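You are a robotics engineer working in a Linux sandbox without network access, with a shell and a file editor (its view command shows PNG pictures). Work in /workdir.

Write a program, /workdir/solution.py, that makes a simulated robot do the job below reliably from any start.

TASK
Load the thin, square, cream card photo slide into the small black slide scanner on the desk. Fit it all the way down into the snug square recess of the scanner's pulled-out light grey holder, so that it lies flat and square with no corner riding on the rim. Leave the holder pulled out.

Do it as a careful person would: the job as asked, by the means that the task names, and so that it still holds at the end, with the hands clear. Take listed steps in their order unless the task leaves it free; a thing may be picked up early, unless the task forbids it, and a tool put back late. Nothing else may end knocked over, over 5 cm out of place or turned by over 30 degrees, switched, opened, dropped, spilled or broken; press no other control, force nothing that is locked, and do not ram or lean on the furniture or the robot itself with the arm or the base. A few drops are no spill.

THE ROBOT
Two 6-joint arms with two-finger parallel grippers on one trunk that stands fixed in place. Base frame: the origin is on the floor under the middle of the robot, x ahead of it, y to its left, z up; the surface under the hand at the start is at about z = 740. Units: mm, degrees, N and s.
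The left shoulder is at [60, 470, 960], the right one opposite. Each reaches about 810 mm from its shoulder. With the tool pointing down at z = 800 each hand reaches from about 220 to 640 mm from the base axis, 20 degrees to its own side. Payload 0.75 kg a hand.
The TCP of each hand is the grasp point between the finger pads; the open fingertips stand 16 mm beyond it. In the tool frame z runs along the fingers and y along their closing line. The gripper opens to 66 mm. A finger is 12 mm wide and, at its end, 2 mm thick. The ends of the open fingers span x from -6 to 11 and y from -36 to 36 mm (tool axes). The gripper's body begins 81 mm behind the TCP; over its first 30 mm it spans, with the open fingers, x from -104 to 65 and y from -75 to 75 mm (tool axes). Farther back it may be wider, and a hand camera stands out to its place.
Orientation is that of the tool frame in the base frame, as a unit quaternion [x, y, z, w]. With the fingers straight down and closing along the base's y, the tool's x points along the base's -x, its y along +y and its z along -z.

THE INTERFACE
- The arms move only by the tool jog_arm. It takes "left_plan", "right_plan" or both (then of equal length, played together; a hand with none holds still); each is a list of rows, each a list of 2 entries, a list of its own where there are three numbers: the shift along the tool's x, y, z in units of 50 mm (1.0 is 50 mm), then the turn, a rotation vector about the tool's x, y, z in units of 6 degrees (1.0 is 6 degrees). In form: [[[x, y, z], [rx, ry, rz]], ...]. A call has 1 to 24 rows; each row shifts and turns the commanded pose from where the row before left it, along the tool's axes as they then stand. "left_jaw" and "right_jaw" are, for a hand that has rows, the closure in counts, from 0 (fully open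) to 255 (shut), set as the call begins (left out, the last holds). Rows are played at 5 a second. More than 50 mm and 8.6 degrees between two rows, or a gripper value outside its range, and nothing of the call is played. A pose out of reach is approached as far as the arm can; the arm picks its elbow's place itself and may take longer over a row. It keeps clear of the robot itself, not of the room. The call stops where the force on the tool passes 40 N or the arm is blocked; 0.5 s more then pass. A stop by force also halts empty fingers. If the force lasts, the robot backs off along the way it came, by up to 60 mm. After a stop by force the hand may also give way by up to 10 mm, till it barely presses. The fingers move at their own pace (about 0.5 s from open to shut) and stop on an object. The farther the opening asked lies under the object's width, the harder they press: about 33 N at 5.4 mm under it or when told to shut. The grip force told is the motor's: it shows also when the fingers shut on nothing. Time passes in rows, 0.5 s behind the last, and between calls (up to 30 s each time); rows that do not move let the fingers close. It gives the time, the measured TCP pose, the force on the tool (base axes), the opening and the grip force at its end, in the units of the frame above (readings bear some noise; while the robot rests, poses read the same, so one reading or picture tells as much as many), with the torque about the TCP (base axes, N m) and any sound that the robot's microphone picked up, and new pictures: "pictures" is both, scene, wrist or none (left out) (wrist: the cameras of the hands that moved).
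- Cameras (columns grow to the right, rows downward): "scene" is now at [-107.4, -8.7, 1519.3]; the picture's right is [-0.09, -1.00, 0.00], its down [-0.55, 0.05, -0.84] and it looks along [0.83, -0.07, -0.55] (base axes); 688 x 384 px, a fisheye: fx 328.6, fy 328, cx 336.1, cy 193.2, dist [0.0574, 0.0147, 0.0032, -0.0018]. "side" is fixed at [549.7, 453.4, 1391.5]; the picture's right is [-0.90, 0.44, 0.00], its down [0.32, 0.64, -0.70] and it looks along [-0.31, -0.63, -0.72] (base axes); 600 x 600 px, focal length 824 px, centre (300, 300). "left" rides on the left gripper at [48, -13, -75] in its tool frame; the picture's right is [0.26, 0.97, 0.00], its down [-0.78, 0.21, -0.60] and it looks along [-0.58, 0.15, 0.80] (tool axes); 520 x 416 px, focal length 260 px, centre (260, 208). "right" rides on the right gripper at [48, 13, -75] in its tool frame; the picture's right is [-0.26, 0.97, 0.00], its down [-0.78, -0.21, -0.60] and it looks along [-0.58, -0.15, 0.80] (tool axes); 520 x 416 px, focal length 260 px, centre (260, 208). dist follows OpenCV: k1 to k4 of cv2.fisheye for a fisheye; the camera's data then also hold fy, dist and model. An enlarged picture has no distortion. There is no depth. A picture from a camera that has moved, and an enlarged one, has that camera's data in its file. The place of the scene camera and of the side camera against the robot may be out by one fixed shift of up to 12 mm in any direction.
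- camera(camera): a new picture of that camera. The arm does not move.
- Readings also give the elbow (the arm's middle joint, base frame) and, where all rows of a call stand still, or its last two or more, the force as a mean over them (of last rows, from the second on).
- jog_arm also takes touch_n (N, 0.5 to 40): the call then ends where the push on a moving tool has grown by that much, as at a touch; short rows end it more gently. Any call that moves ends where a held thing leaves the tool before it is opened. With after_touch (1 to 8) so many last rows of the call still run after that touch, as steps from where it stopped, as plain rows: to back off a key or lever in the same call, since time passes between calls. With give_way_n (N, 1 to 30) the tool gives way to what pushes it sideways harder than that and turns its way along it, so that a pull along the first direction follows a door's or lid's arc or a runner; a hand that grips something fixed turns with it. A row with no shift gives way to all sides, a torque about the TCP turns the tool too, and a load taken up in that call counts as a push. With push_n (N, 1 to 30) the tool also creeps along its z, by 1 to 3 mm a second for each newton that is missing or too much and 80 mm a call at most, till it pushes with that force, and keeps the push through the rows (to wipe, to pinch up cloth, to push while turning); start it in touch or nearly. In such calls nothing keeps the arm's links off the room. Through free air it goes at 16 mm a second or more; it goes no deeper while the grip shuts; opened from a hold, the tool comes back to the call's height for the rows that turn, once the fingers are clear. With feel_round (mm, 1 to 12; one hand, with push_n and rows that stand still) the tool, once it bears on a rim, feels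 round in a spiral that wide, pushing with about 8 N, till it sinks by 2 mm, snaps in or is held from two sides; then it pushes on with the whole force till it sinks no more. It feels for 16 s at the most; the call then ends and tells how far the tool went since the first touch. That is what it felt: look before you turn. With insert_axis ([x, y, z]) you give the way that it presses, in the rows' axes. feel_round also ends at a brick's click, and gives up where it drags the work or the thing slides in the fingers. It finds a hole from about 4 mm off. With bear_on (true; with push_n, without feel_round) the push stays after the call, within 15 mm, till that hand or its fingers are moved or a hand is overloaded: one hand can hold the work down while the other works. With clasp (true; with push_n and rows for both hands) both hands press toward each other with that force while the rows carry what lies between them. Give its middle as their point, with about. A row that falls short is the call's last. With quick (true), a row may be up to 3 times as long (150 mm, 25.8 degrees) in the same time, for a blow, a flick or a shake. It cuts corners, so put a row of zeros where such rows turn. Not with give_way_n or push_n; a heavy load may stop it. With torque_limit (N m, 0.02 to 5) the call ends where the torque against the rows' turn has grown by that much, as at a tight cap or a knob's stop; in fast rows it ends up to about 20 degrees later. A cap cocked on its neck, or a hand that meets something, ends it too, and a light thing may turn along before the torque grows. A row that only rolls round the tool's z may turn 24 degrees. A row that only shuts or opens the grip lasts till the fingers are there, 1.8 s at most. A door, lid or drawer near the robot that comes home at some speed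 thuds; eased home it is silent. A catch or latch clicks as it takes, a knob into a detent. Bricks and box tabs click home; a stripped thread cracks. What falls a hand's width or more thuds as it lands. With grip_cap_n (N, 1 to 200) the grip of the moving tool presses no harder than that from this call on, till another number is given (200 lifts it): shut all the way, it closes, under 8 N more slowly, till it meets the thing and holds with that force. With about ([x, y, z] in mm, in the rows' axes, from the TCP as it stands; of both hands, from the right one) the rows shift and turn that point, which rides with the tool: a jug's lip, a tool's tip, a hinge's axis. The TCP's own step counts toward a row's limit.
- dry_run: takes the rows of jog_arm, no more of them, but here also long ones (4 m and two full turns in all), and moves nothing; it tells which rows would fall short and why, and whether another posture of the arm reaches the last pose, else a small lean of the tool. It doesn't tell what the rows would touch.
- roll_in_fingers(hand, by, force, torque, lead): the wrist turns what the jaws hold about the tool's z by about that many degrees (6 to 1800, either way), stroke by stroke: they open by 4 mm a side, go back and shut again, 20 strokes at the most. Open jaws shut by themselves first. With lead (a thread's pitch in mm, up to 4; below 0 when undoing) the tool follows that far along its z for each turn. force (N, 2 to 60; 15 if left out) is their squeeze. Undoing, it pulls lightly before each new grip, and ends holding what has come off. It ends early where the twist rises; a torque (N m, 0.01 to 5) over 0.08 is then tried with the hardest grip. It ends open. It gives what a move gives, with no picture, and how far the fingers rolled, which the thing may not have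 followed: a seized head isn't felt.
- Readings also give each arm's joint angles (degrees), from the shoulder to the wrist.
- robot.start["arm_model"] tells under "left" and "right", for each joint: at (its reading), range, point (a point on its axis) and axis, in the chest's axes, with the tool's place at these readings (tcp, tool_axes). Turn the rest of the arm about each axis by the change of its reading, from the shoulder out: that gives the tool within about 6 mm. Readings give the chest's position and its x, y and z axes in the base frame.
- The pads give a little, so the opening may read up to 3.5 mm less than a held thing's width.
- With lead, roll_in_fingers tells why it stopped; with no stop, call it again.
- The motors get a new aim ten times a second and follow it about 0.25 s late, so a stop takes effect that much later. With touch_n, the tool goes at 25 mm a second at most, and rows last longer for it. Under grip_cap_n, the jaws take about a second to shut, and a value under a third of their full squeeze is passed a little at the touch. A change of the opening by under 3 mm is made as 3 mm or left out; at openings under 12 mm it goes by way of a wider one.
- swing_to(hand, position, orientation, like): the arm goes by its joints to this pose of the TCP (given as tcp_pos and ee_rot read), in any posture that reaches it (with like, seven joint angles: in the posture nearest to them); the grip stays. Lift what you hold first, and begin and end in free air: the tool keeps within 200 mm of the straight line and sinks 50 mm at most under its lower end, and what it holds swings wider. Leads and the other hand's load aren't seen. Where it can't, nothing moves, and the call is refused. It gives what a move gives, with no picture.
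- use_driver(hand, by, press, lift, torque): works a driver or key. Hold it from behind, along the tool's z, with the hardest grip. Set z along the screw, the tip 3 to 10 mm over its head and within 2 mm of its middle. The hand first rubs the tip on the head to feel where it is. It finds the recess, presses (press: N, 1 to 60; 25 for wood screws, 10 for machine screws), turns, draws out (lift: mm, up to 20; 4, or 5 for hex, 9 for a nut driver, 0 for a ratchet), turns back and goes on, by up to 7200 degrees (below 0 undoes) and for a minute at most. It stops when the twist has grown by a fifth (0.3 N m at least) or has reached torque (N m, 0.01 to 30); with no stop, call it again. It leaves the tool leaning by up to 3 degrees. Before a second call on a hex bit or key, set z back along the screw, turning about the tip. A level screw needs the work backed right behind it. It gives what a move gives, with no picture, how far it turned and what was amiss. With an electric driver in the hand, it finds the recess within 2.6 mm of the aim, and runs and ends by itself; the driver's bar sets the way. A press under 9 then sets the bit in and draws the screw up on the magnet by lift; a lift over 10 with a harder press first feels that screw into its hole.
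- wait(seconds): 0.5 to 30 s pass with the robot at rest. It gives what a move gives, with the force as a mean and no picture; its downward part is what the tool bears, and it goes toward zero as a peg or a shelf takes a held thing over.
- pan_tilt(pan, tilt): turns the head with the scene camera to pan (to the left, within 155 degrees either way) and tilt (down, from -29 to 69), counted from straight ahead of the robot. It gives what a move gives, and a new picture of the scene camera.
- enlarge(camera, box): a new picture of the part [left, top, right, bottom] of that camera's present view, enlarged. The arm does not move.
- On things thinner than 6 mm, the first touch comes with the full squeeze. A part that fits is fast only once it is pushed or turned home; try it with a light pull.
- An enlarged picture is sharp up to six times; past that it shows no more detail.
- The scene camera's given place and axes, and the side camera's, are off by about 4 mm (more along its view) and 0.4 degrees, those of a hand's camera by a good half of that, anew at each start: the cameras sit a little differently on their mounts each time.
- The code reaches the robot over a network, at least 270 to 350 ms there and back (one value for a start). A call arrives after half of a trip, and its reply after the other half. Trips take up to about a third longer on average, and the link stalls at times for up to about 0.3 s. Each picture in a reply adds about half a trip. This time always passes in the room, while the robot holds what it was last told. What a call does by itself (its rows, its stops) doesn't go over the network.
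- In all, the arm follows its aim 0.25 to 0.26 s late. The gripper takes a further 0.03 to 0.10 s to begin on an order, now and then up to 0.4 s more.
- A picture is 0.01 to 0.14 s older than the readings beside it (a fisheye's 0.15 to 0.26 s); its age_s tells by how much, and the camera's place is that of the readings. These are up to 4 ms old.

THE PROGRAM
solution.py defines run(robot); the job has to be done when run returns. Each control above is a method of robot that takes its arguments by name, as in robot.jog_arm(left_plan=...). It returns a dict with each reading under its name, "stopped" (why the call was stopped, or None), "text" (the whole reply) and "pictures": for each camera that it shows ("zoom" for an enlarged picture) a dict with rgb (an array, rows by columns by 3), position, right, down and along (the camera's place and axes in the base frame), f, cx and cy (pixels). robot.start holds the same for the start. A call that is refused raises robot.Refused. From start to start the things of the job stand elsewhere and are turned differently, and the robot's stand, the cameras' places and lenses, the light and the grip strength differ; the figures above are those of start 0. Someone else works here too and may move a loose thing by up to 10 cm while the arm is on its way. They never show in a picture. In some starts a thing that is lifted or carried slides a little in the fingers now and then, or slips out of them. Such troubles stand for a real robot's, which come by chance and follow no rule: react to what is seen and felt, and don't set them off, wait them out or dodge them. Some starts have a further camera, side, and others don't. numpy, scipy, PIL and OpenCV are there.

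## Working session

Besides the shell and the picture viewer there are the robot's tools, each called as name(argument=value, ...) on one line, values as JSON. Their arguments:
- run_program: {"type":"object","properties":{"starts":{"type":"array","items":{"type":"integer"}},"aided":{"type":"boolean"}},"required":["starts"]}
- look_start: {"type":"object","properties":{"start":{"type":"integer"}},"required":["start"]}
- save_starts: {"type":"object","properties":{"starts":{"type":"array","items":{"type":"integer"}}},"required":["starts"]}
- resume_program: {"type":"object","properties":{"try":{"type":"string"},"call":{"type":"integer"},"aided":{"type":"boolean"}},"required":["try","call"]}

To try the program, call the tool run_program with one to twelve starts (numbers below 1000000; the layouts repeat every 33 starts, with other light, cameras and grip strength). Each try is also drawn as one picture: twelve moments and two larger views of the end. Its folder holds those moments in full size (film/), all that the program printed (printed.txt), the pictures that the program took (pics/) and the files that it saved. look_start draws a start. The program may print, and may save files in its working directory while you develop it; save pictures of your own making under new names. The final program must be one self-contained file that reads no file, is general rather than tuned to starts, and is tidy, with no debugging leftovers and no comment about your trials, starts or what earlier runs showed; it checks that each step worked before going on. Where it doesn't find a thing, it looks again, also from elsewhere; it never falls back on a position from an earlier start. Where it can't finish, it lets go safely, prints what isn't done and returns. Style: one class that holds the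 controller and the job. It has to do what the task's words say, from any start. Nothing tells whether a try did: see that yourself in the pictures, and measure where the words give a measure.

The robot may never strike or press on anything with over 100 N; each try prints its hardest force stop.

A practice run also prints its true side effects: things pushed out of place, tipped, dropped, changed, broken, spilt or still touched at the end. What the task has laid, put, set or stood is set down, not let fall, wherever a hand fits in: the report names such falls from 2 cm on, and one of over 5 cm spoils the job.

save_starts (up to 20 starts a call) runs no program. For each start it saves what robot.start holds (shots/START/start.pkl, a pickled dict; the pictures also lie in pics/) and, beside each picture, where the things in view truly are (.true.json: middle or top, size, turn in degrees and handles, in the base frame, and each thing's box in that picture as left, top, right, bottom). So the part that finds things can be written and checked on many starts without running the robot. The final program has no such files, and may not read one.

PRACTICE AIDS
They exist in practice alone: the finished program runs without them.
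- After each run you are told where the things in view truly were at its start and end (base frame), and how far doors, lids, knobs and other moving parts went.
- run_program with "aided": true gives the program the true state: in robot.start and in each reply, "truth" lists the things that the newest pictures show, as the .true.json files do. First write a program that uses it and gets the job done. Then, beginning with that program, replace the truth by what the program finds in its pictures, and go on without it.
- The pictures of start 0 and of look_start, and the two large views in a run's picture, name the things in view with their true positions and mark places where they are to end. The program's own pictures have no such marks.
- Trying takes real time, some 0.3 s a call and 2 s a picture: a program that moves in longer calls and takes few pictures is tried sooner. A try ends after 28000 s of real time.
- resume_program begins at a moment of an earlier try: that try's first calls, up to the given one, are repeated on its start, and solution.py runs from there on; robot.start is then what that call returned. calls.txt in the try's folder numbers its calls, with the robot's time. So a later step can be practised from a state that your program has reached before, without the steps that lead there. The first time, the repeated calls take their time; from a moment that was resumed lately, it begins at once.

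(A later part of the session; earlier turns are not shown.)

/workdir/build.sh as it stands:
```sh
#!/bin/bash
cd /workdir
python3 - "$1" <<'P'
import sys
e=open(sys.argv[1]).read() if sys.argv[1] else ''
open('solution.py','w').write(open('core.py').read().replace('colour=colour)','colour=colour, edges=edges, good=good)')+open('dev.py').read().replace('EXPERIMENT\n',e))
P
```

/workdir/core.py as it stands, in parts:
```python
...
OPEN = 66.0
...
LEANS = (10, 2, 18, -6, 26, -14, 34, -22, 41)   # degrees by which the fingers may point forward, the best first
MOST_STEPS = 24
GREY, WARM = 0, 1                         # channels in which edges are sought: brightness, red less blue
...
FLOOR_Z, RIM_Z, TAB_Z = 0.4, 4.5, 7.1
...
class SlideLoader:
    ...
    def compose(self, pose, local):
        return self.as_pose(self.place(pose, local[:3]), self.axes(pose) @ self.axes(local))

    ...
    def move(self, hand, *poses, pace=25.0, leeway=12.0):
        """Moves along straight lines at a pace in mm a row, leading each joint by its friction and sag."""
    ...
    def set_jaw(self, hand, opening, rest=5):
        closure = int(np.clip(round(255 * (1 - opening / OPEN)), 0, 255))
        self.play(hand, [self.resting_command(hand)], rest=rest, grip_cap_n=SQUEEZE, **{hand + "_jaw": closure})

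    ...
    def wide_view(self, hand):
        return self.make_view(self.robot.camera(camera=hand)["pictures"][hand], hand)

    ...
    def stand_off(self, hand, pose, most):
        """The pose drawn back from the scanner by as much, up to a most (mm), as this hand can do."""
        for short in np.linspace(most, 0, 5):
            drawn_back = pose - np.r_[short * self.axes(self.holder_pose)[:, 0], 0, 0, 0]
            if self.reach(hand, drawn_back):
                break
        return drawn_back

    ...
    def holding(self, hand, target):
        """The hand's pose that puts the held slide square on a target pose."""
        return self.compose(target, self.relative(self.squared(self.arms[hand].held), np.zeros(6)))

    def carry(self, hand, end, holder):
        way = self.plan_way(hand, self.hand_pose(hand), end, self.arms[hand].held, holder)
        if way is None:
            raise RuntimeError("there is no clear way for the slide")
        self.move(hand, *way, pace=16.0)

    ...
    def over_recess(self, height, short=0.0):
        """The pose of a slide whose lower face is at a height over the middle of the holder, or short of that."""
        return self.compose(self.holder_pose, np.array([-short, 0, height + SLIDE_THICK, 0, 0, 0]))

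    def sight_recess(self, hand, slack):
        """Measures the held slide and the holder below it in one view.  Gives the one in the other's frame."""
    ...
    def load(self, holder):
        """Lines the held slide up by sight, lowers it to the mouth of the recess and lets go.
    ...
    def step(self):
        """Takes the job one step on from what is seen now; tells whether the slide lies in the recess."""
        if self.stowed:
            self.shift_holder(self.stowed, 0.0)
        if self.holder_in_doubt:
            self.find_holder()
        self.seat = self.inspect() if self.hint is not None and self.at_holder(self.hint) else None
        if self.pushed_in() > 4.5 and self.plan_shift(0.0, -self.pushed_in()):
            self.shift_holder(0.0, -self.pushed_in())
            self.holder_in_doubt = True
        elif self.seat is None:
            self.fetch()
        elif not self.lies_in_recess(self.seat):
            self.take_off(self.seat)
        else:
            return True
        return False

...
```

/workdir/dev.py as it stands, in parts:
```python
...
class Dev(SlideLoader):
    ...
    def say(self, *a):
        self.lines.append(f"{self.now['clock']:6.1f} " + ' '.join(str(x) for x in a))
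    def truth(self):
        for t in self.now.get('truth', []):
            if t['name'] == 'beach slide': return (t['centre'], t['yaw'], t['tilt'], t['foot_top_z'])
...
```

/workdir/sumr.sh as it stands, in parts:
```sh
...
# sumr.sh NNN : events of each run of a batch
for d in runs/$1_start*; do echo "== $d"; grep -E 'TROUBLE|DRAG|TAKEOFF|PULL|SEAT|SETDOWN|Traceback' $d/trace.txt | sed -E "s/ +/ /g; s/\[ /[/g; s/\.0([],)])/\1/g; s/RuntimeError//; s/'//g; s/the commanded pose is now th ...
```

```bash
cd /workdir && cp final_v1.py solution.py && ls runs/043_start222 runs/043_start222/pics | head -60 | tr '\n' ' '; tail -32 runs/043_start222/calls.txt | cut -c1-220
```

```text
runs/043_start222: calls.txt film film.png pics printed.txt solution.py  runs/043_start222/pics: 000_left.json 000_left.png 000_right.json 000_right.png 000_scene.json 000_scene.png 000_side.json 000_side.png 004_zoom.json 004_zoom.png 005_left.json 005_left.png 006_zoom.json 006_zoom.png 008_zoom.json 008_zoom.png 011_zoom.json 011_zoom.png 016_zoom.json 016_zoom.png 017_right.json 017_right.png 018_zoom.json 018_zoom.png 021_zoom.json 021_zoom.png 024_zoom.json 024_zoom.png 026_zoom.json 026_zoom.png 031_zoom.json 031_zoom.png 034_zoom.json 034_zoom.png 045_left.json 045_left.png 046_zoom.json 046_zoom.png 049_zoom.json 049_zoom.png 051_zoom.json 051_zoom.png 054_zoom.json 054_zoom.png 059_zoom.json 059_zoom.png 062_zoom.json 062_zoom.png 064_zoom.json 064_zoom.png 067_zoom.json 43 70.6 s enlarge
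44 73.1 s jog_arm
45 75.5 s jog_arm
46 77.2 s jog_arm
47 77.5 s enlarge
48 80.7 s jog_arm
49 81.0 s enlarge
50 83.8 s jog_arm
51 84.1 s enlarge
52 86.3 s jog_arm
53 86.6 s enlarge
54 88.6 s jog_arm
55 88.9 s enlarge
56 90.8 s jog_arm
57 91.2 s enlarge
58 92.9 s jog_arm
59 93.3 s enlarge
60 95.1 s jog_arm
61 95.4 s enlarge
62 97.1 s jog_arm
63 97.5 s enlarge
64 99.7 s jog_arm
65 100.0 s enlarge
66 101.9 s jog_arm
67 102.3 s enlarge
68 104.6 s jog_arm
69 106.9 s jog_arm
70 109.0 s jog_arm
71 110.8 s jog_arm
72 111.2 s enlarge
73 114.7 s jog_arm
74 116.7 s swing_to
```

```bash
cd /workdir && python3 - <<'E'
import glob,json,cv2,numpy as np
fs=sorted(glob.glob('runs/043_start222/pics/*_zoom.png'))[-11:]
ims=[]
for f in fs:
    j=json.load(open(f[:-4]+'.json'))
    print(f[-12:-9],np.round(j['position'],1),np.round(j['along'],3))
    im=cv2.imread(f); im=cv2.resize(im,(400,320)); cv2.putText(im,f[-12:-9],(5,20),0,0.7,(0,0,255),2); ims.append(im)
ims.append(np.zeros_like(ims[0]))
cv2.imwrite('pics/a.png',np.vstack([np.hstack(ims[i:i+4]) for i in (0,4,8)]))
E
```

```text
062 [378.1  42.9 857.8] [ 0.735  0.151 -0.661]
064 [420.3  40.8 857.5] [ 0.737  0.15  -0.659]
067 [426.8  42.3 852.2] [ 0.741  0.15  -0.654]
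069 [425.   42.  846.8] [ 0.736  0.159 -0.659]
071 [423.7  42.9 850.6] [ 0.745  0.149 -0.65 ]
074 [424.1  41.9 849.3] [ 0.749  0.136 -0.648]
076 [423.7  43.  849.6] [ 0.742  0.146 -0.654]
078 [423.2  44.3 845.7] [ 0.745  0.144 -0.651]
081 [423.5  42.6 852.6] [ 0.75   0.14  -0.646]
083 [425.   42.4 848. ] [ 0.749  0.146 -0.646]
089 [384.9  44.7 879.6] [ 0.739  0.153 -0.656]
```

View /workdir/pics/a.png

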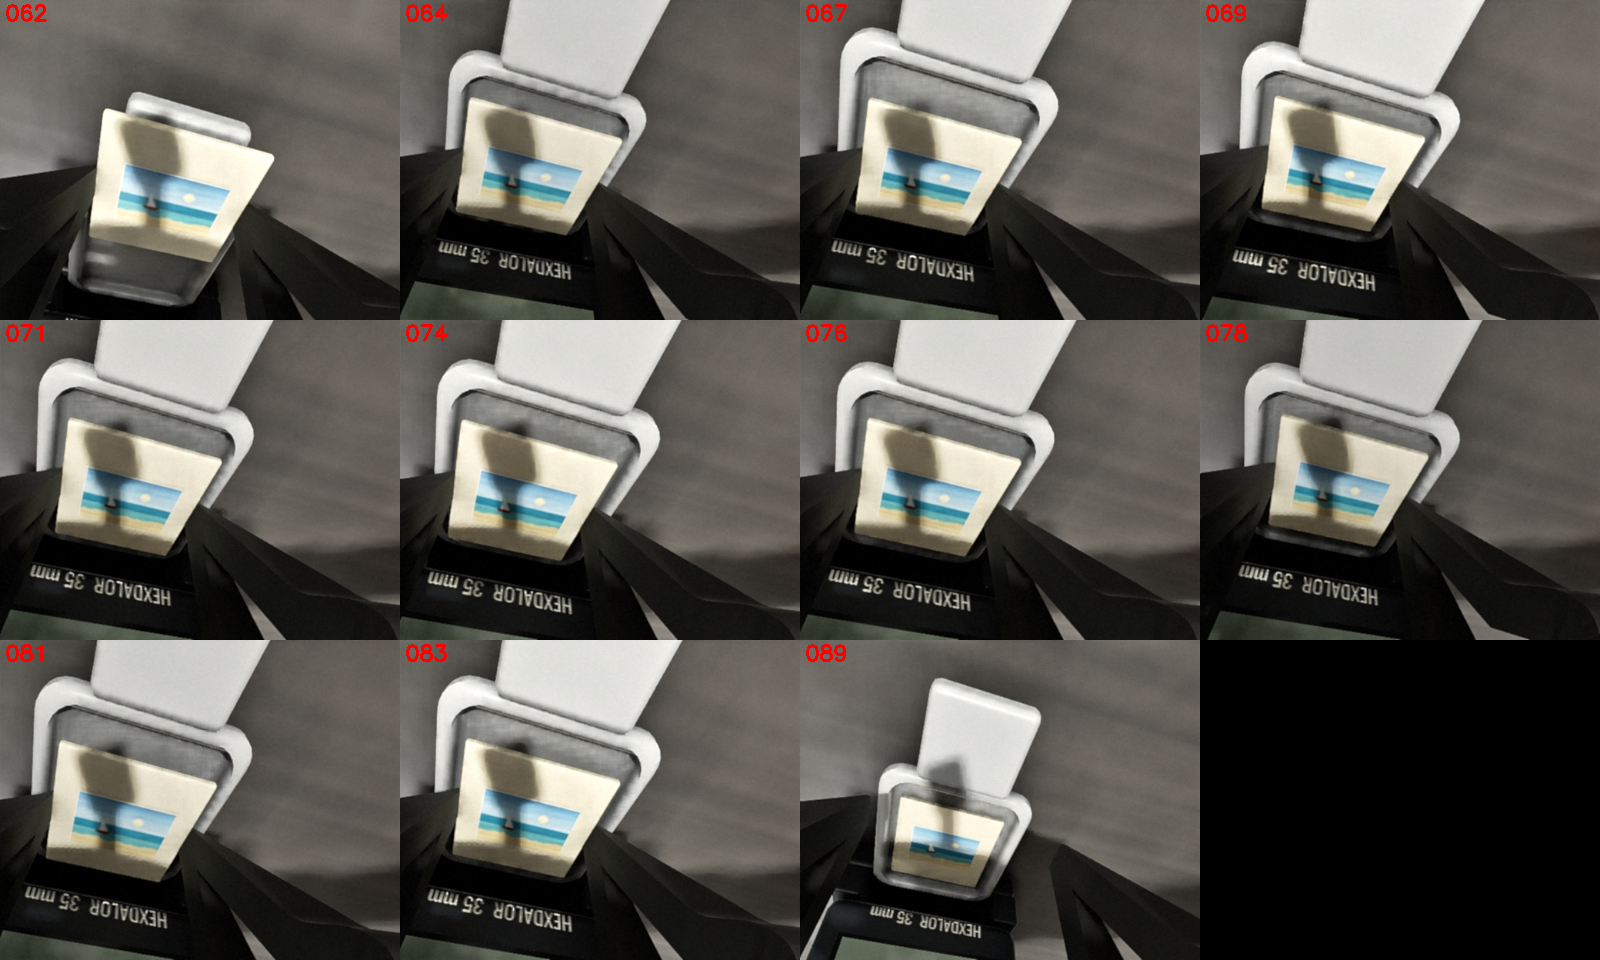

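```bash
cd /workdir && cat > an_push.py <<'E'
import glob,re,pickle,numpy as np
from types import SimpleNamespace
rows=[]
for d in sorted(glob.glob('runs/03[6-9]_start*')+glob.glob('runs/04[04]_start*')):
    try: L=open(d+'/trace.txt').read().split('\n')
    except: continue
    seats=[l for l in L if 'SEAT [' in l]
    if not seats: continue
    log=pickle.load(open(d+'/log.pkl','rb'))
    def well(e):
        for t in e['truth'] or []:
            if 'well' in t['name']: return np.array(t.get('centre') or t.get('top'))
    ws=[w for w in (well(e) for e in log) if w is not None]
    rows.append((float(re.search(r'pushed (\S+)',seats[-1]).group(1)), np.round(np.linalg.norm((ws[-1]-ws[0])[:2]),1), d[5:], sum('PULL' in l for l in L)))
for r in sorted(rows): print(r[0],r[1],r[2],r[3],end=' | ')
E
python3 an_push.py
```

```text
-3.3 0.0 044_start222 0 | -3.3 2.0 039_start183 0 | -3.2 0.0 036_start156 0 | -3.1 0.0 038_start168 0 | -3.0 2.0 037_start191 0 | -2.9 0.0 039_start168 0 | -2.7 0.0 038_start190 0 | -2.7 0.0 039_start186 0 | -2.6 0.0 038_start178 0 | -2.5 1.0 037_start179 0 | -2.2 0.0 037_start182 0 | -1.9 1.0 036_start158 0 | -1.4 0.0 038_start188 0 | -1.3 1.4 038_start191 0 | -1.1 0.0 037_start172 0 | -1.1 1.0 036_start137 0 | -1.1 4.2 040_start149 0 | -0.9 0.0 036_start150 0 | -0.9 0.0 039_start193 0 | -0.9 1.0 038_start169 0 | -0.8 0.0 040_start183 0 | -0.8 0.0 040_start184 0 | -0.7 0.0 036_start138 0 | -0.7 0.0 040_start193 0 | -0.7 1.0 038_start174 0 | -0.6 0.0 036_start163 0 | -0.6 0.0 038_start180 0 | -0.6 0.0 044_start224 0 | -0.5 0.0 036_start136 0 | -0.5 1.0 037_start189 0 | -0.4 0.0 039_start165 0 | -0.4 0.0 039_start171 0 | -0.4 1.4 036_start149 0 | -0.4 1.4 037_start192 0 | -0.3 2.0 037_start190 1 | -0.2 1.0 037_start167 0 | -0.0 0.0 040_start159 0 | 0.0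 1.0 037_start196 0 | 0.0 1.0 039_start187 0 | 0.0 1.4 037_start170 2 | 0.2 0.0 037_start166 0 | 0.3 0.0 038_start192 0 | 0.4 1.4 039_start176 0 | 0.5 1.0 038_start175 0 | 0.9 1.0 037_start188 1 | 1.5 0.0 044_start231 0 | 2.0 1.0 039_start185 0 | 
```

```bash
cd /workdir && for d in runs/043_start224 runs/042_start214 runs/043_start225 runs/043_start229; do echo -n "$d: "; ls $d/pics | grep -E '_(left|right|scene).png' | tr '\n' ' '; echo; done; python3 - <<'E'
import glob,json,cv2,numpy as np
fs=[f for f in sorted(glob.glob('/workdir/runs/043_start224/pics/*.png')) if ('left' in f or 'right' in f) and '/000' not in f]
ims=[]
for f in fs:
    im=cv2.imread(f); im=cv2.resize(im,(390,312)); cv2.putText(im,f.split('/')[-1][:-4],(5,20),0,0.7,(0,0,255),2); ims.append(im)
while len(ims)%4: ims.append(np.zeros_like(ims[0]))
cv2.imwrite('/workdir/pics/a.png',np.vstack([np.hstack(ims[i:i+4]) for i in range(0,len(ims),4)]))
E
```

```text
runs/043_start224: 000_left.png 000_right.png 000_scene.png 005_left.png 017_right.png 029_right.png 048_right.png 066_right.png 084_right.png 111_left.png 137_left.png 154_left.png 180_left.png 195_left.png 251_left.png 259_left.png 
runs/042_start214: 000_left.png 000_right.png 000_scene.png 005_left.png 016_left.png 027_left.png 031_scene.png 036_left.png 041_left.png 043_left.png 046_left.png 048_left.png 052_right.png 055_right.png 057_right.png 061_left.png 063_left.png 066_left.png 069_right.png 072_right.png 075_right.png 078_left.png 081_left.png 083_left.png 087_right.png 089_right.png 093_left.png 110_left.png 139_left.png 150_right.png 169_left.png 
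runs/043_start225: 000_left.png 000_right.png 000_scene.png 005_left.png 015_left.png 042_left.png 073_left.png 092_left.png 
runs/043_start229: 000_left.png 000_right.png 000_scene.png 005_left.png 017_right.png 047_left.png 097_left.png 
```

View /workdir/pics/a.png

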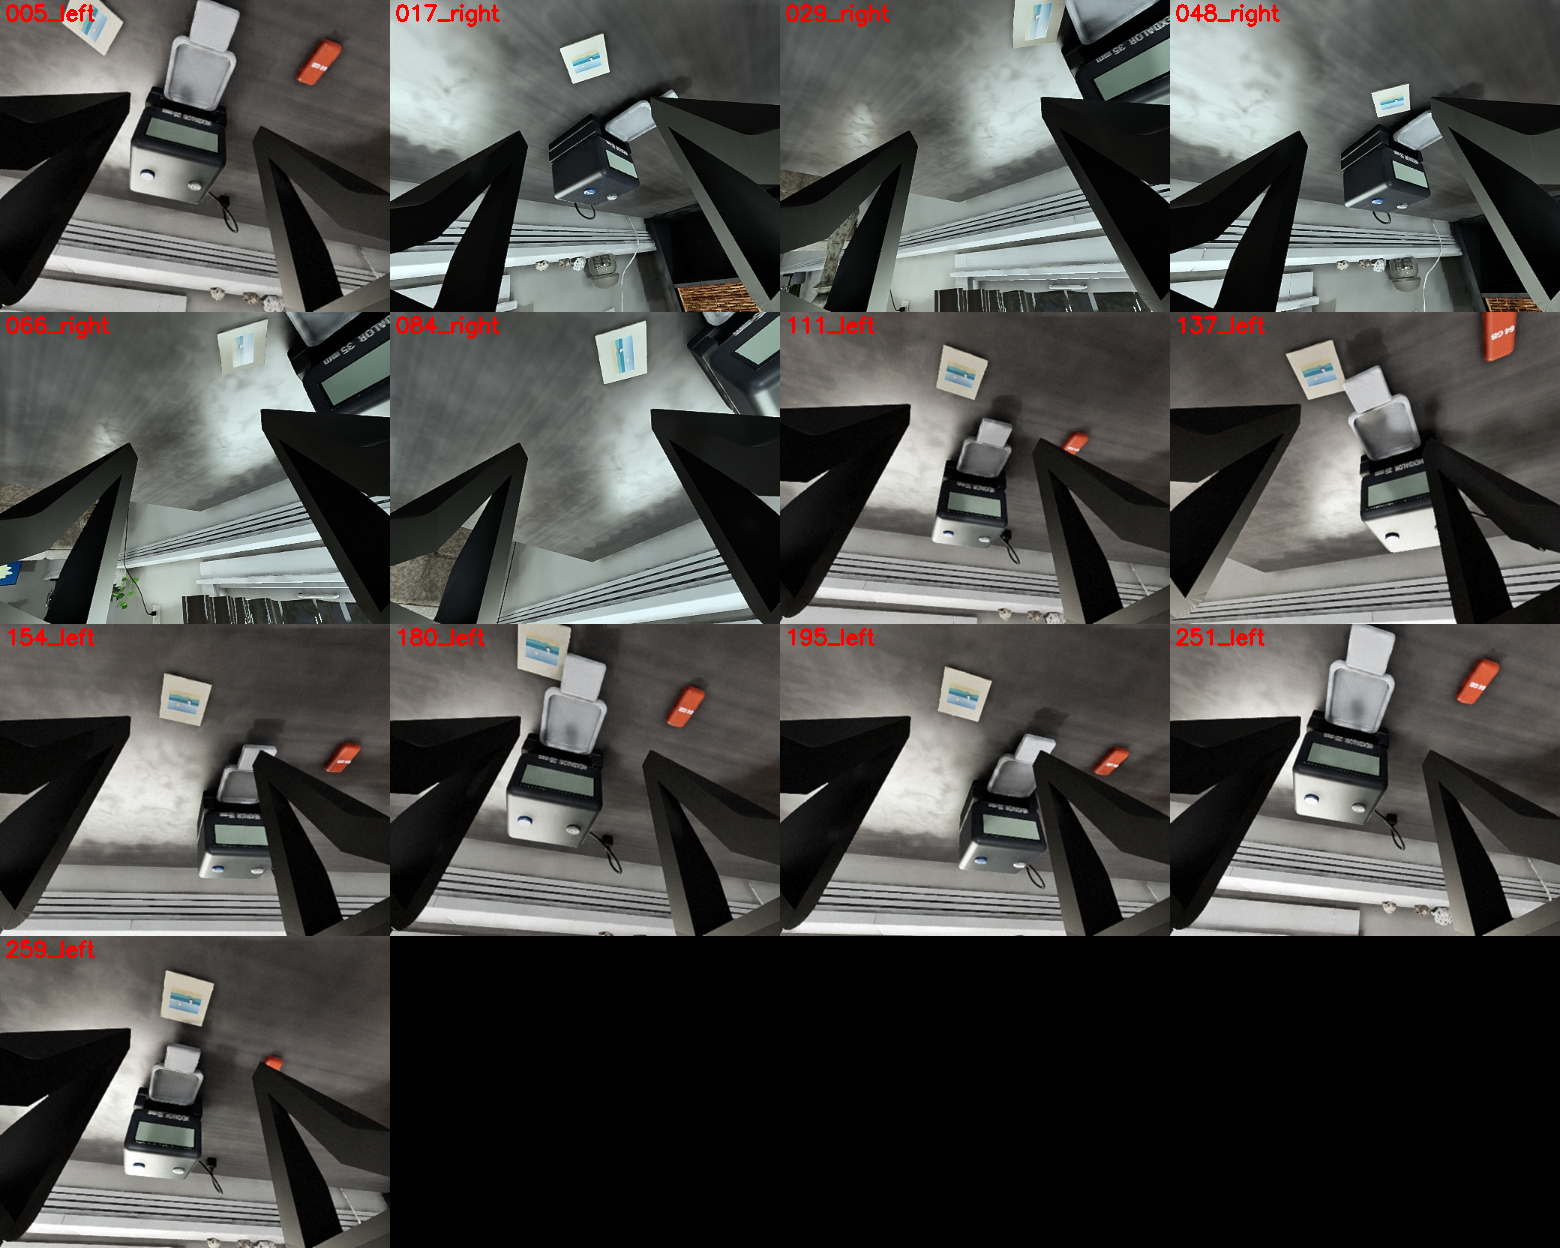

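```bash
cd /workdir && sed -i 's/^MOST_STEPS = 24/MOST_STEPS = 36/; s/if self.pushed_in() > 4.5 and/if self.pushed_in() > 3.0 and/' core.py && diff core.py final_v1.py; cat > exp_edge.py <<'E'
    spoiled = 0
    def load(self, holder):
        if self.spoiled >= 2: return super().load(holder)
        hand = self.loader
        rng = np.random.default_rng(int(abs(sum(self.robot.start['left_tcp_pos'])) * 100 + self.robot.start['pictures']['left']['rgb'].sum()) + self.spoiled)
        self.arms[hand].skew = self.holder_skew
        self.carry(hand, self.stand_off(hand, self.holding(hand, self.over_recess(TAB_Z + 9)), 45), holder)
        self.sight_recess(hand, 20)
        if rng.random() < 0.7: off = np.array([rng.uniform(-76, -55), rng.uniform(-30, -17), 0, rng.uniform(-5, 5), 0, 0])
        else: off = np.array([rng.uniform(-84, -72), rng.uniform(-15, 0), 0, rng.uniform(-5, 5), 0, 0])
        self.move(hand, self.holding(hand, self.compose(self.over_recess(TAB_Z + 9), off)), pace=8.0)
        self.spoiled += 1
        self.set_jaw(hand, OPEN, rest=8)
        self.wide_view(hand)
        self.say('DROPPED', off, self.truth())
        raise RuntimeError('dropped on purpose')
E
./build.sh exp_edge.py
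```

```text
33c33
< MOST_STEPS = 36
---
> MOST_STEPS = 24
1165c1165
<         if self.pushed_in() > 3.0 and self.plan_shift(0.0, -self.pushed_in()):
---
>         if self.pushed_in() > 4.5 and self.plan_shift(0.0, -self.pushed_in()):
```

run_program(starts=[44,45,77,78,62,95], aided=true)

```text
start 44: the program ran to its end; ended at 840 s after 432 calls; force stops 0; side effects: none; picture: runs/045_start44/film.png
truly, at the start (base frame, mm): beach slide middle [280.0, 22.0, 741.0], turned -106.0 degrees; slide scanner holder well top [430.0, 100.0, 762.0], turned -90.0 degrees; wireless memory key middle [347.0, 300.0, 747.0], turned -90.0 degrees; slide scanner holder middle [412.0, 100.0, 764.0], slid to 85.0 (shut 0.0, open 85.0); slide scanner middle [525.0, 100.0, 795.0], turned -90.0 degrees; slide scanner cord middle [661.0, 191.0, 784.0]
truly, at the end (base frame, mm): beach slide middle [375.0, 77.0, 772.0], turned -89.0 degrees; slide scanner holder well top [430.0, 100.0, 762.0], turned -90.0 degrees; wireless memory key middle [347.0, 300.0, 747.0], turned -90.0 degrees; slide scanner holder middle [412.0, 100.0, 764.0], slid to 85.0 (shut 0.0, open 85.0); slide scanner scan button middle [520.0, 70.0, 851.0], slid to -0.0 (shut 0.0, open 3.0); slide scanner middle [525.0, 100.0, 795.0], turned -90.0 degrees; slide scanner cord middle [661.0, 191.0, 784.0]
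truly, parts that move: slide scanner holder slides from 0 (shut) to 85 (open) mm: 85 at the start, 85 to 85 on the way, 85 at the end; slide scanner power button slides from 0 (shut) to 3 (open) mm: -0 at the start, -0 to -0 on the way, -0 at the end; slide scanner scan button slides from 0 (shut) to 3 (open) mm: -0 at the start, -0 to -0 on the way, -0 at the end
Trouble: dropped on purpose
Trouble: dropped on purpose
Trouble: the slide is no longer where it was
Trouble: the slide is no longer where it was
Trouble: the slide is no longer where it was
Trouble: the slide is no longer where it was
Trouble: the slide is no longer where it was
Trouble: the slide is no longer where it was
Trouble: the slide is no longer where it was
Trouble: the slide is no longer where it was
Trouble: the slide is no longer where it was
Trouble: the slide is no longer where it was
Trouble: the slide is no longer where it was
Trouble: the slide is no longer where it was
Trouble: the slide is no longer where it was
Trouble: the slide is no longer where it was
Trouble: the slide is no longer where it was
Trouble: the slide is no longer where it was
Trouble: the slide is no longer where it was
Trouble: the slide is no longer where it was
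Trouble: the slide is no longer where it was
Trouble: the slide is no longer where it was
Trouble: the slide is no longer where it was
Trouble: the slide is no longer where it was
Trouble: the slide is no longer where it was
Trouble: the slide is no longer where it was
Trouble: the slide is no longer where it was
Trouble: the slide is no longer where it was
Trouble: the slide is no longer where it was
Trouble: the slide is no longer where it was
Trouble: the slide is no longer where it was
Trouble: the slide is no longer where it was
Trouble: the slide is no longer where it was
Trouble: the slide is no longer where it was
Trouble: the slide is no longer where it was
Not done: the slide does not lie in the recess.

start 45: the program ran to its end; ended at 262 s after 139 calls; force stops 0; side effects: none; picture: runs/045_start45/film.png
truly, at the start (base frame, mm): beach slide middle [264.0, -21.0, 741.0], turned 119.0 degrees; slide scanner holder well top [430.0, 50.0, 762.0], turned -90.0 degrees; slide scanner scan button middle [520.0, 20.0, 851.0], slid to -0.0 (shut 0.0, open 3.0); wireless memory key middle [250.0, 250.0, 747.0], turned -90.0 degrees; slide scanner holder middle [412.0, 50.0, 764.0], slid to 85.0 (shut 0.0, open 85.0); slide scanner middle [525.0, 50.0, 795.0], turned -90.0 degrees; slide scanner cord middle [661.0, 142.0, 784.0]; slide scanner plug middle [720.0, 200.0, 753.0], turned -90.0 degrees
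truly, at the end (base frame, mm): beach slide middle [434.0, 50.0, 765.0], turned 90.0 degrees; slide scanner holder well top [432.0, 50.0, 762.0], turned -90.0 degrees; wireless memory key middle [250.0, 250.0, 747.0], turned -90.0 degrees; slide scanner power button middle [520.0, 80.0, 851.0], slid to -0.0 (shut 0.0, open 3.0); slide scanner holder middle [414.0, 50.0, 764.0], slid to 82.9 (shut 0.0, open 85.0); slide scanner middle [525.0, 50.0, 795.0], turned -90.0 degrees; slide scanner scan button middle [520.0, 20.0, 851.0], slid to -0.0 (shut 0.0, open 3.0); slide scanner cord middle [661.0, 142.0, 784.0]
truly, parts that move: slide scanner scan button slides from 0 (shut) to 3 (open) mm: -0 at the start, -0 to -0 on the way, -0 at the end; slide scanner holder slides from 0 (shut) to 85 (open) mm: 85 at the start, 82.7 to 85 on the way, 82.9 at the end; slide scanner power button slides from 0 (shut) to 3 (open) mm: -0 at the start, -0 to -0 on the way, -0 at the end
Trouble: dropped on purpose
Trouble: dropped on purpose
Trouble: stopped in row 5 (left hand): the held thing left the tool; the commanded pose is now the measured one
The slide lies flat and square in the recess.

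start 77: the program ran to its end; ended at 624 s after 326 calls; force stops 0; side effects: none; picture: runs/045_start77/film.png
truly, at the start (base frame, mm): beach slide middle [280.0, 22.0, 741.0], turned -106.0 degrees; slide scanner holder well top [430.0, 100.0, 762.0], turned -90.0 degrees; slide scanner scan button middle [520.0, 70.0, 851.0], slid to -0.0 (shut 0.0, open 3.0); slide scanner power button middle [520.0, 130.0, 851.0], slid to -0.0 (shut 0.0, open 3.0); wireless memory key middle [347.0, 300.0, 747.0], turned -90.0 degrees; slide scanner holder middle [412.0, 100.0, 764.0], slid to 85.0 (shut 0.0, open 85.0); slide scanner middle [525.0, 100.0, 795.0], turned -90.0 degrees; slide scanner cord middle [661.0, 191.0, 784.0]; slide scanner plug middle [720.0, 250.0, 753.0], turned -90.0 degrees
truly, at the end (base frame, mm): beach slide middle [431.0, 101.0, 765.0], turned -90.0 degrees; slide scanner holder well top [430.0, 101.0, 762.0], turned -90.0 degrees; wireless memory key middle [347.0, 300.0, 747.0], turned -90.0 degrees; slide scanner power button middle [520.0, 130.0, 851.0], slid to -0.0 (shut 0.0, open 3.0); slide scanner holder middle [412.0, 101.0, 764.0], slid to 84.9 (shut 0.0, open 85.0); slide scanner scan button middle [520.0, 70.0, 851.0], slid to -0.0 (shut 0.0, open 3.0); slide scanner middle [525.0, 100.0, 795.0], turned -90.0 degrees; slide scanner cord middle [661.0, 191.0, 784.0]
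truly, parts that move: slide scanner scan button slides from 0 (shut) to 3 (open) mm: -0 at the start, -0 to -0 on the way, -0 at the end; slide scanner power button slides from 0 (shut) to 3 (open) mm: -0 at the start, -0 to -0 on the way, -0 at the end; slide scanner holder slides from 0 (shut) to 85 (open) mm: 85 at the start, 11.1 to 85 on the way, 84.9 at the end
Trouble: the slide is no longer where it was
Trouble: stopped in row 6 (left hand): the held thing left the tool; the commanded pose is now the measured one
Trouble: stopped in row 7 (left hand): the held thing left the tool; the commanded pose is now the measured one
Trouble: the slide was not found
Trouble: dropped on purpose
Trouble: dropped on purpose
Trouble: stopped in row 5 (left hand): the held thing left the tool; the commanded pose is now the measured one
Trouble: stopped in row 10 (left hand): the held thing left the tool; the commanded pose is now the measured one
The slide lies flat and square in the recess.

start 78: the program ran to its end; ended at 403 s after 218 calls; force stops 0; side effects: none; picture: runs/045_start78/film.png
truly, at the start (base frame, mm): beach slide middle [264.0, -21.0, 741.0], turned 119.0 degrees; slide scanner holder well top [430.0, 50.0, 762.0], turned -90.0 degrees; slide scanner scan button middle [520.0, 20.0, 851.0], slid to -0.0 (shut 0.0, open 3.0); slide scanner holder middle [412.0, 50.0, 764.0], slid to 85.0 (shut 0.0, open 85.0); wireless memory key middle [250.0, 250.0, 747.0], turned -90.0 degrees; slide scanner middle [525.0, 50.0, 795.0], turned -90.0 degrees; slide scanner cord middle [661.0, 141.0, 784.0]
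truly, at the end (base frame, mm): beach slide middle [431.0, 57.0, 765.0], turned -3.0 degrees; slide scanner holder well top [432.0, 56.0, 762.0], turned -93.0 degrees; wireless memory key middle [250.0, 250.0, 747.0], turned -90.0 degrees; slide scanner power button middle [521.0, 81.0, 851.0], slid to -0.0 (shut 0.0, open 3.0); slide scanner holder middle [414.0, 57.0, 764.0], slid to 82.3 (shut 0.0, open 85.0); slide scanner scan button middle [518.0, 22.0, 851.0], slid to -0.0 (shut 0.0, open 3.0); slide scanner middle [524.0, 51.0, 795.0], turned -93.0 degrees; slide scanner cord middle [660.0, 139.0, 783.0]
truly, parts that move: slide scanner scan button slides from 0 (shut) to 3 (open) mm: -0 at the start, -0 to -0 on the way, -0 at the end; slide scanner holder slides from 0 (shut) to 85 (open) mm: 85 at the start, 15.4 to 85 on the way, 82.3 at the end; slide scanner power button slides from 0 (shut) to 3 (open) mm: -0 at the start, -0 to -0 on the way, -0 at the end
Trouble: dropped on purpose
Trouble: the slide is no longer where it was
Trouble: the right fingertips could not be made out
Trouble: dropped on purpose
The slide lies flat and square in the recess.

start 62: the program ran to its end; ended at 235 s after 130 calls; force stops 0; side effects: none; picture: runs/045_start62/film.png
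truly, at the start (base frame, mm): beach slide middle [384.0, -10.0, 741.0], turned -34.0 degrees; slide scanner holder well top [530.0, 50.0, 762.0], turned -90.0 degrees; wireless memory key middle [414.0, 250.0, 747.0], turned -90.0 degrees; slide scanner holder middle [512.0, 50.0, 764.0], slid to 85.0 (shut 0.0, open 85.0); slide scanner power button middle [620.0, 80.0, 851.0], slid to -0.0 (shut 0.0, open 3.0); slide scanner scan button middle [620.0, 20.0, 851.0], slid to -0.0 (shut 0.0, open 3.0); slide scanner middle [625.0, 50.0, 795.0], turned -90.0 degrees
truly, at the end (base frame, mm): beach slide middle [529.0, 53.0, 765.0], turned -1.0 degrees; slide scanner holder well top [528.0, 52.0, 762.0], turned -91.0 degrees; wireless memory key middle [414.0, 250.0, 747.0], turned -90.0 degrees; slide scanner power button middle [619.0, 81.0, 851.0], slid to -0.0 (shut 0.0, open 3.0); slide scanner holder middle [510.0, 52.0, 764.0], slid to 85.0 (shut 0.0, open 85.0)
truly, parts that move: slide scanner holder slides from 0 (shut) to 85 (open) mm: 85 at the start, 85 to 85 on the way, 85 at the end; slide scanner power button slides from 0 (shut) to 3 (open) mm: -0 at the start, -0 to -0 on the way, -0 at the end; slide scanner scan button slides from 0 (shut) to 3 (open) mm: -0 at the start, -0 to -0 on the way, -0 at the end
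Trouble: dropped on purpose
Trouble: dropped on purpose
The slide lies flat and square in the recess.

start 95: the program ran to its end; ended at 275 s after 144 calls; force stops 0; side effects: none; picture: runs/045_start95/film.png
truly, at the start (base frame, mm): beach slide middle [384.0, -10.0, 741.0], turned -34.0 degrees; slide scanner holder well top [530.0, 50.0, 762.0], turned -90.0 degrees; wireless memory key middle [414.0, 250.0, 747.0], turned -90.0 degrees; slide scanner scan button middle [620.0, 20.0, 851.0], slid to -0.0 (shut 0.0, open 3.0); slide scanner holder middle [512.0, 50.0, 764.0], slid to 85.0 (shut 0.0, open 85.0); slide scanner power button middle [620.0, 80.0, 851.0], slid to -0.0 (shut 0.0, open 3.0); slide scanner middle [625.0, 50.0, 795.0], turned -90.0 degrees
truly, at the end (base frame, mm): beach slide middle [532.0, 50.0, 765.0], turned 90.0 degrees; slide scanner holder well top [532.0, 49.0, 762.0], turned -90.0 degrees; wireless memory key middle [414.0, 250.0, 747.0], turned -90.0 degrees; slide scanner power button middle [620.0, 80.0, 851.0], slid to -0.0 (shut 0.0, open 3.0); slide scanner holder middle [514.0, 49.0, 764.0], slid to 83.2 (shut 0.0, open 85.0)
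truly, parts that move: slide scanner scan button slides from 0 (shut) to 3 (open) mm: -0 at the start, -0 to -0 on the way, -0 at the end; slide scanner holder slides from 0 (shut) to 85 (open) mm: 85 at the start, 83.1 to 85 on the way, 83.2 at the end; slide scanner power button slides from 0 (shut) to 3 (open) mm: -0 at the start, -0 to -0 on the way, -0 at the end
Trouble: dropped on purpose
Trouble: dropped on purpose
The slide lies flat and square in the recess.
```

```bash
cd /workdir && cp final_v1.py solution.py; grep -h DROPPED runs/045_start*/trace.txt | sed -E 's/ +/ /g'; n=$(grep -n DROPPED runs/045_start44/trace.txt | tail -1 | cut -d: -f1); tail -n +$n runs/045_start44/trace.txt | head -34 | sed -E 's/ +/ /g; s/\[ /[/g; s/\.0([],)])/\1/g; s/ hand \[.*//' | cut -c1-170
```

```text
 48.5 DROPPED [-70.2 -22.9 0. -1.6 0. 0. ] ([363.0, 54.0, 741.0], -90.0, 0, [740.0, 743.0])
 131.8 DROPPED [-56.8 -25. 0. 0.3 0. 0. ] ([375.0, 77.0, 772.0], -89.0, 9, [766.0, 778.0])
 47.8 DROPPED [-59.8 -21.6 0. 0.7 0. 0. ] ([373.0, 29.0, 772.0], 91.0, 9, [767.0, 778.0])
 124.1 DROPPED [-56.4 -21.9 0. -4. 0. 0. ] ([377.0, 28.0, 772.0], 85.0, 9, [766.0, 778.0])
 46.9 DROPPED [-83.8 -8.8 0. 1.1 0. 0. ] ([431.0, 41.0, 741.0], 0.0, 0, [740.0, 743.0])
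 136.7 DROPPED [-81.7 -5.1 0. -1.6 0. 0. ] ([430.0, 48.0, 741.0], -1.0, 0, [740.0, 743.0])
 331.1 DROPPED [-75.8 -24.3 0. 0.6 0. 0. ] ([361.0, 55.0, 741.0], -93.0, 0, [740.0, 743.0])
 416.2 DROPPED [-62.2 -17.3 0. 3.4 0. 0. ] ([372.0, 87.0, 772.0], -87.0, 0, [771.0, 774.0])
 47.3 DROPPED [-72.3 -26.5 0. -3.2 0. 0. ] ([357.0, 4.0, 741.0], 89.0, 0, [740.0, 743.0])
 312.5 DROPPED [-75.4 -9. 0. 5. 0. 0. ] ([359.0, 53.0, 772.0], 1.0, 0, [771.0, 774.0])
 46.6 DROPPED [-68.6 -23.9 0. 0.7 0. 0. ] ([466.0, 4.0, 741.0], -1.0, 0, [740.0, 743.0])
 132.2 DROPPED [-56.1 -26.8 0. 3. 0. 0. ] ([470.0, -8.0, 741.0], 66.0, 0, [740.0, 743.0])
 131.8 DROPPED [-56.8 -25. 0. 0.3 0. 0. ] ([375, 77, 772], -89, 9, [766, 778])
 131.8 TROUBLE RuntimeError('dropped on purpose') ['step', 'fetch', 'load'] ([375, 77, 772], -89, 9, [766, 778])
 134.5 jaw 69.5 66.0 0.2 ([375, 77, 772], -89, 9, [766, 778])
 136.8 move l [376.8 74.8 798.2 -2. -11.5 0.6] err [0. 0.7 -0.2 -0. -0.1 0.1] elbow 85
 138.8 jaw 66.0 66.0 0.1 ([375, 77, 772], -89, 9, [766, 778])
 143.9 swing l [340. 376. 990. 0. 0. 0.] 
 145.6 swing l [369.4 100.1 905.1 -2.9 -15. 0. ] 
 148.3 move l [394.9 98.8 799.3 -2.9 -12. -0. ] err [-1.3 0.5 -0.8 -0.1 0. 0. ] elbow 90
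 148.3 [26] locate slide None
 148.3 [26] locate slide None
 148.3 [26] locate slide [373.6 75.8 773.4 87.4 -9.2 1.9] d[-9.6 -23.6 3.3 90.3 -9.2 1.9] seen 0.85 sup 0.98 1.00
 148.3 [26] locate holder [431.3 96.5 761.1 -2.7 0.6 0.1] d[-1.8 -0.3 1. 0.2 0.6 0.1] seen 0.77 sup 0.92 1.00
 148.3 SEAT [-56.8 -23.4 11.7 0.4 1.2 9.2] pushed 1.5 ([375, 77, 772], -89, 9, [766, 778])
 148.3 TAKEOFF [-56.8 -23.4 11.7 0.4 1.2 9.2]
 148.3 plan_grasp left 5 (26, np.float64(59)) (array([0., 0., 0., 0., 0., 0.]), np.int64(12))
 152.8 jaw 59.0 59.0 0.1 ([375, 77, 772], -89, 9, [766, 778])
 154.7 move l [369.2 72. 797.5 -4.3 -10.6 9.3] err [-1.5 1.4 0.4 0.1 0.1 0.1] elbow 77
 154.7 [27] locate slide [375.6 74.8 775.3 86.2 -3. -0.6] d[1.5 -0.9 2. 88.5 -4.2 -9.7] seen 1.00 sup 0.76 0.87
 154.7 [27] locate holder [435.7 96.3 761.8 -2.6 0.4 0.1] d[3.8 -0.1 0.3 0.2 0.4 0.1] seen 0.63 sup 0.97 1.00
 154.7 SEAT [-59.2 -24.2 13.1 -1.3 -0.9 2.9] pushed 5.6 ([375, 77, 772], -89, 9, [766, 778])
 157.3 move l [373.6 74.4 785.1 -4.5 -12.9 3. ] err [0.1 0. -0.2 0. 0. -0.1] elbow 85
 157.3 [28] locate slide [374.9 75.2 774. 87.4 -2.8 -1.1] d[-0.9 0.4 -1.3 91.3 -1.9 -4. ] seen 1.00 sup 0.68 0.40
 157.3 SEAT None pushed 5.6 ([375, 77, 772], -89, 9, [766, 778])
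 157.3 TROUBLE RuntimeError('the slide is no longer where it was') ['step', 'take_off', 'take_off'] ([375, 77, 772], -89, 9, [766, 778])
 163.3 swing l [340. 376. 990. 0. 0. 0.] 
 165.4 jaw 66.0 66.0 0.0 ([375, 77, 772], -89, 9, [766, 778])
 167.2 swing l [372.3 99.1 907.1 -2.6 -15. 0. ] 
 169.9 move l [397.8 97.9 801.3 -2.6 -12. -0. ] err [-1.9 1. -0.6 -0.2 0. 0.3] elbow 89
 169.9 [29] locate slide None
 169.9 [29] locate slide None
 169.9 [29] locate slide [373.7 75.9 773.5 87.5 -9.3 2. ] d[-12.4 -22.6 1.4 90.1 -9.3 2. ] seen 0.80 sup 0.98 1.00
 169.9 [29] locate holder [431.3 96.7 761.3 -2.7 0.4 0.1] d[-4.8 0.5 -0.9 -0.2 0.4 0.1] seen 0.77 sup 0.91 1.00
 169.9 SEAT [-56.7 -23.5 11.9 0.5 1.5 9.2] pushed 1.3 ([375, 77, 772], -89, 9, [766, 778])
 169.9 TAKEOFF [-56.7 -23.5 11.9 0.5 1.5 9.2]
```

```bash
cd /workdir && f() { sed -E 's/ +/ /g; s/\[ /[/g; s/\.0([],)])/\1/g; s/ d\[[^]]*\]//; s/ hand \[.*//' | cut -c1-150; }; echo 77; awk '$1>=75 && $1<=290' runs/045_start77/trace.txt | grep -E 'TROUBLE|PULL|DRAG|locate slide|spot slide left \[.0|plan_drag|SEAT' | f | head -36; echo 78; grep -E 'calibrate|TROUBLE|PULL|DRAG|TAKEOFF' runs/045_start78/trace.txt | f
```

```text
77
 77.1 [18] locate slide [316.1 69.9 741.9 88.3 -0. 0.2] seen 1.00 sup 1.00 1.00
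 79.6 [19] locate slide [316.1 70.1 742. 88. -0.1 0.1] seen 1.00 sup 1.00 1.00
 82.3 [20] locate slide [316.5 70.2 742. 87.8 -0. 0.2] seen 1.00 sup 0.99 1.00
 89.5 [21] locate slide [315.6 68.9 749.9 87.5 0.6 -0.4] seen 0.82 sup 0.97 0.92
 93.2 [22] locate slide [386.1 98.7 780.1 87.4 -0.1 0.2] seen 0.80 sup 1.00 1.00
 96.4 TROUBLE RuntimeError('stopped in row 6 (left hand): the held thing left the tool; the commanded pose is now the measured one') ['step', 'fetch',
 112.8 [23] locate slide None
 112.8 [23] locate slide None
 112.8 [23] locate slide [369.2 87.5 773.3 87.9 -0.1 1. ] seen 0.84 sup 1.00 1.00
 112.8 SEAT [-62.7 -12.3 12. 0.3 1.3 0.1] pushed -0.4 ([369, 88, 772], -90, 0, [771, 774])
 119.0 [24] locate slide [369.3 86.4 772.8 87.9 0.1 0.2] seen 1.00 sup 0.99 1.00
 119.0 SEAT [-62.6 -12.7 12.3 0.4 0.5 0.1] pushed -0.3 ([369, 88, 772], -90, 0, [771, 774])
 121.4 [25] locate slide [369.1 86.6 773.1 87.8 0. 0.4] seen 1.00 sup 0.99 1.00
 121.4 SEAT [-62.7 -12.8 12.1 0.5 0.4 -0. ] pushed -0.2 ([369, 88, 772], -90, 0, [771, 774])
 128.5 [26] locate slide [371.4 85.3 783.9 86.6 -0.2 -0.1] seen 0.81 sup 0.97 0.94
 131.8 [27] locate slide [315.2 91. 760. 87.8 -0.4 -3.3] seen 0.81 sup 1.00 1.00
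 147.4 [28] spot slide left ['0.89 [316.8 87.1 741.4 88.7]']
 147.4 [29] locate slide [316.6 87.2 741.5 88.6 -0.3 0.4] seen 1.00 sup 1.00 1.00
 151.3 [30] locate slide [316.8 86.5 741.9 88.3 0.3 0.2] seen 1.00 sup 1.00 1.00
 153.8 [31] locate slide [316.7 87.2 742.2 88. -0.1 0.1] seen 1.00 sup 1.00 1.00
 156.6 [32] locate slide [316.5 87.1 742.2 87.8 0.1 -0. ] seen 1.00 sup 0.98 1.00
 163.7 [33] locate slide [315.4 87. 749.5 87.9 0.1 0.3] seen 0.82 sup 0.96 0.92
 168.0 TROUBLE RuntimeError('stopped in row 7 (left hand): the held thing left the tool; the commanded pose is now the measured one') ['step', 'fetch'
 184.2 [34] locate slide None
 184.2 [34] locate slide None
 184.2 [34] locate slide None
 184.2 SEAT None pushed -0.2 ([341, 93, 758], -90, 43, [740, 776])
 184.2 plan_drag left (array([0.2, 15. , 0. , -87.4, 0. , 0. ]), 34, array([-60., 0., 0., 0., 0., 0.]))
 193.7 [36] locate slide [364.5 80.2 752.8 85.2 1.9 0.7] seen 0.64 sup 0.61 0.55
 193.7 PULL 0.0 72.0
 218.4 plan_drag left (array([-15. , 0.2, 0. , 2.7, 0. , 0. ]), 26, array([10.4, 59.1, 0. , 0. , 0. , 0. ]))
 226.2 [38] locate slide None
 226.2 TROUBLE RuntimeError('the slide was not found') ['step', 'fetch', 'uncover'] ([332, 94, 741], -90, 0, [740, 743])
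 229.9 PULL 72.0 0.0
 264.0 plan_drag left (array([-16.1, 12.2, 0. , -44.5, 0. , 0. ]), 34, array([-10.4, -59.1, 0. , 0. , 0. , 0. ]))
 272.4 [43] spot slide left ['0.90 [334.4 88.8 742.9 88.5]']
78
 7.3 calibrate left True [47.9 -12.8 -74.5]
 47.3 TROUBLE RuntimeError('dropped on purpose') ['step', 'fetch', 'load'] ([357, 4, 741], 89, 0, [740, 743])
 72.5 DRAG left [10.9 -11. 0. 91.1 0. 0. ] 10 [-10.4 -59.1 0. 0. 0. 0. ]
 81.5 TROUBLE RuntimeError('the slide is no longer where it was') ['step', 'fetch', 'drag', 'drag', 'close_in'] ([384, 18, 741], 89, 0, [740, 743])
 92.0 PULL 0.0 72.0
 123.0 DRAG left [-0. -11. 0. 90.5 0. 0. ] 26 [10.4 -59.1 0. 0. 0. 0. ]
 148.6 PULL 72.0 0.0
 191.9 calibrate right False [47.1 12.7 -73.5]
 197.5 calibrate right False [47.1 12.7 -73.5]
 200.4 calibrate right False [47.1 12.7 -73.5]
 203.6 calibrate right False [47.1 12.7 -73.5]
 203.6 TROUBLE RuntimeError('the right fingertips could not be made out') ['step', 'fetch', 'pick'] ([427, -27, 741], 90, 0, [740, 743])
 212.8 calibrate right False [47.1 12.7 -73.5]
 218.3 calibrate right False [47.1 12.7 -73.5]
 221.3 calibrate right False [47.1 12.7 -73.5]
 224.5 calibrate right True [46.8 14.3 -73. ]
 258.4 DRAG left [-4. -15. 0. 179.7 0. 0. ] 10 [-56.4 20.5 0. 0. 0. 0. ]
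 312.5 TROUBLE RuntimeError('dropped on purpose') ['step', 'fetch', 'load'] ([359, 53, 772], 1, 0, [771, 774])
 328.7 TAKEOFF [-74. -8.5 12. 4.7 2.4 -0.1]
```

```bash
cd /workdir && echo "calibrate False per run:"; for d in runs/03[4-9]_start* runs/04[045]_start*; do n=$(grep -c 'calibrate .* False' $d/trace.txt); [ $n -gt 0 ] && echo -n "${d#runs/}:$n "; done; echo; python3 - <<'E'
import pickle,cv2,numpy as np
from types import SimpleNamespace
log=pickle.load(open('runs/045_start78/log.pkl','rb'))
es=[(i,e) for i,e in enumerate(log) if 'calibrate' in e['tag']]
ims=[]
for i,e in es[:9]:
    im=cv2.resize(e['view'].rgb[...,::-1].copy(),(450,360)); cv2.putText(im,f"{i} {e['tag'][:24]}",(5,20),0,0.6,(0,0,255),2); ims.append(im)
while len(ims)%3: ims.append(np.zeros_like(ims[0]))
cv2.imwrite('pics/a.png',np.vstack([np.hstack(ims[i:i+3]) for i in range(0,len(ims),3)]))
E
```

```text
calibrate False per run:
037_start166:1 037_start190:1 038_start190:1 044_start222:1 044_start231:6 045_start78:7 
```

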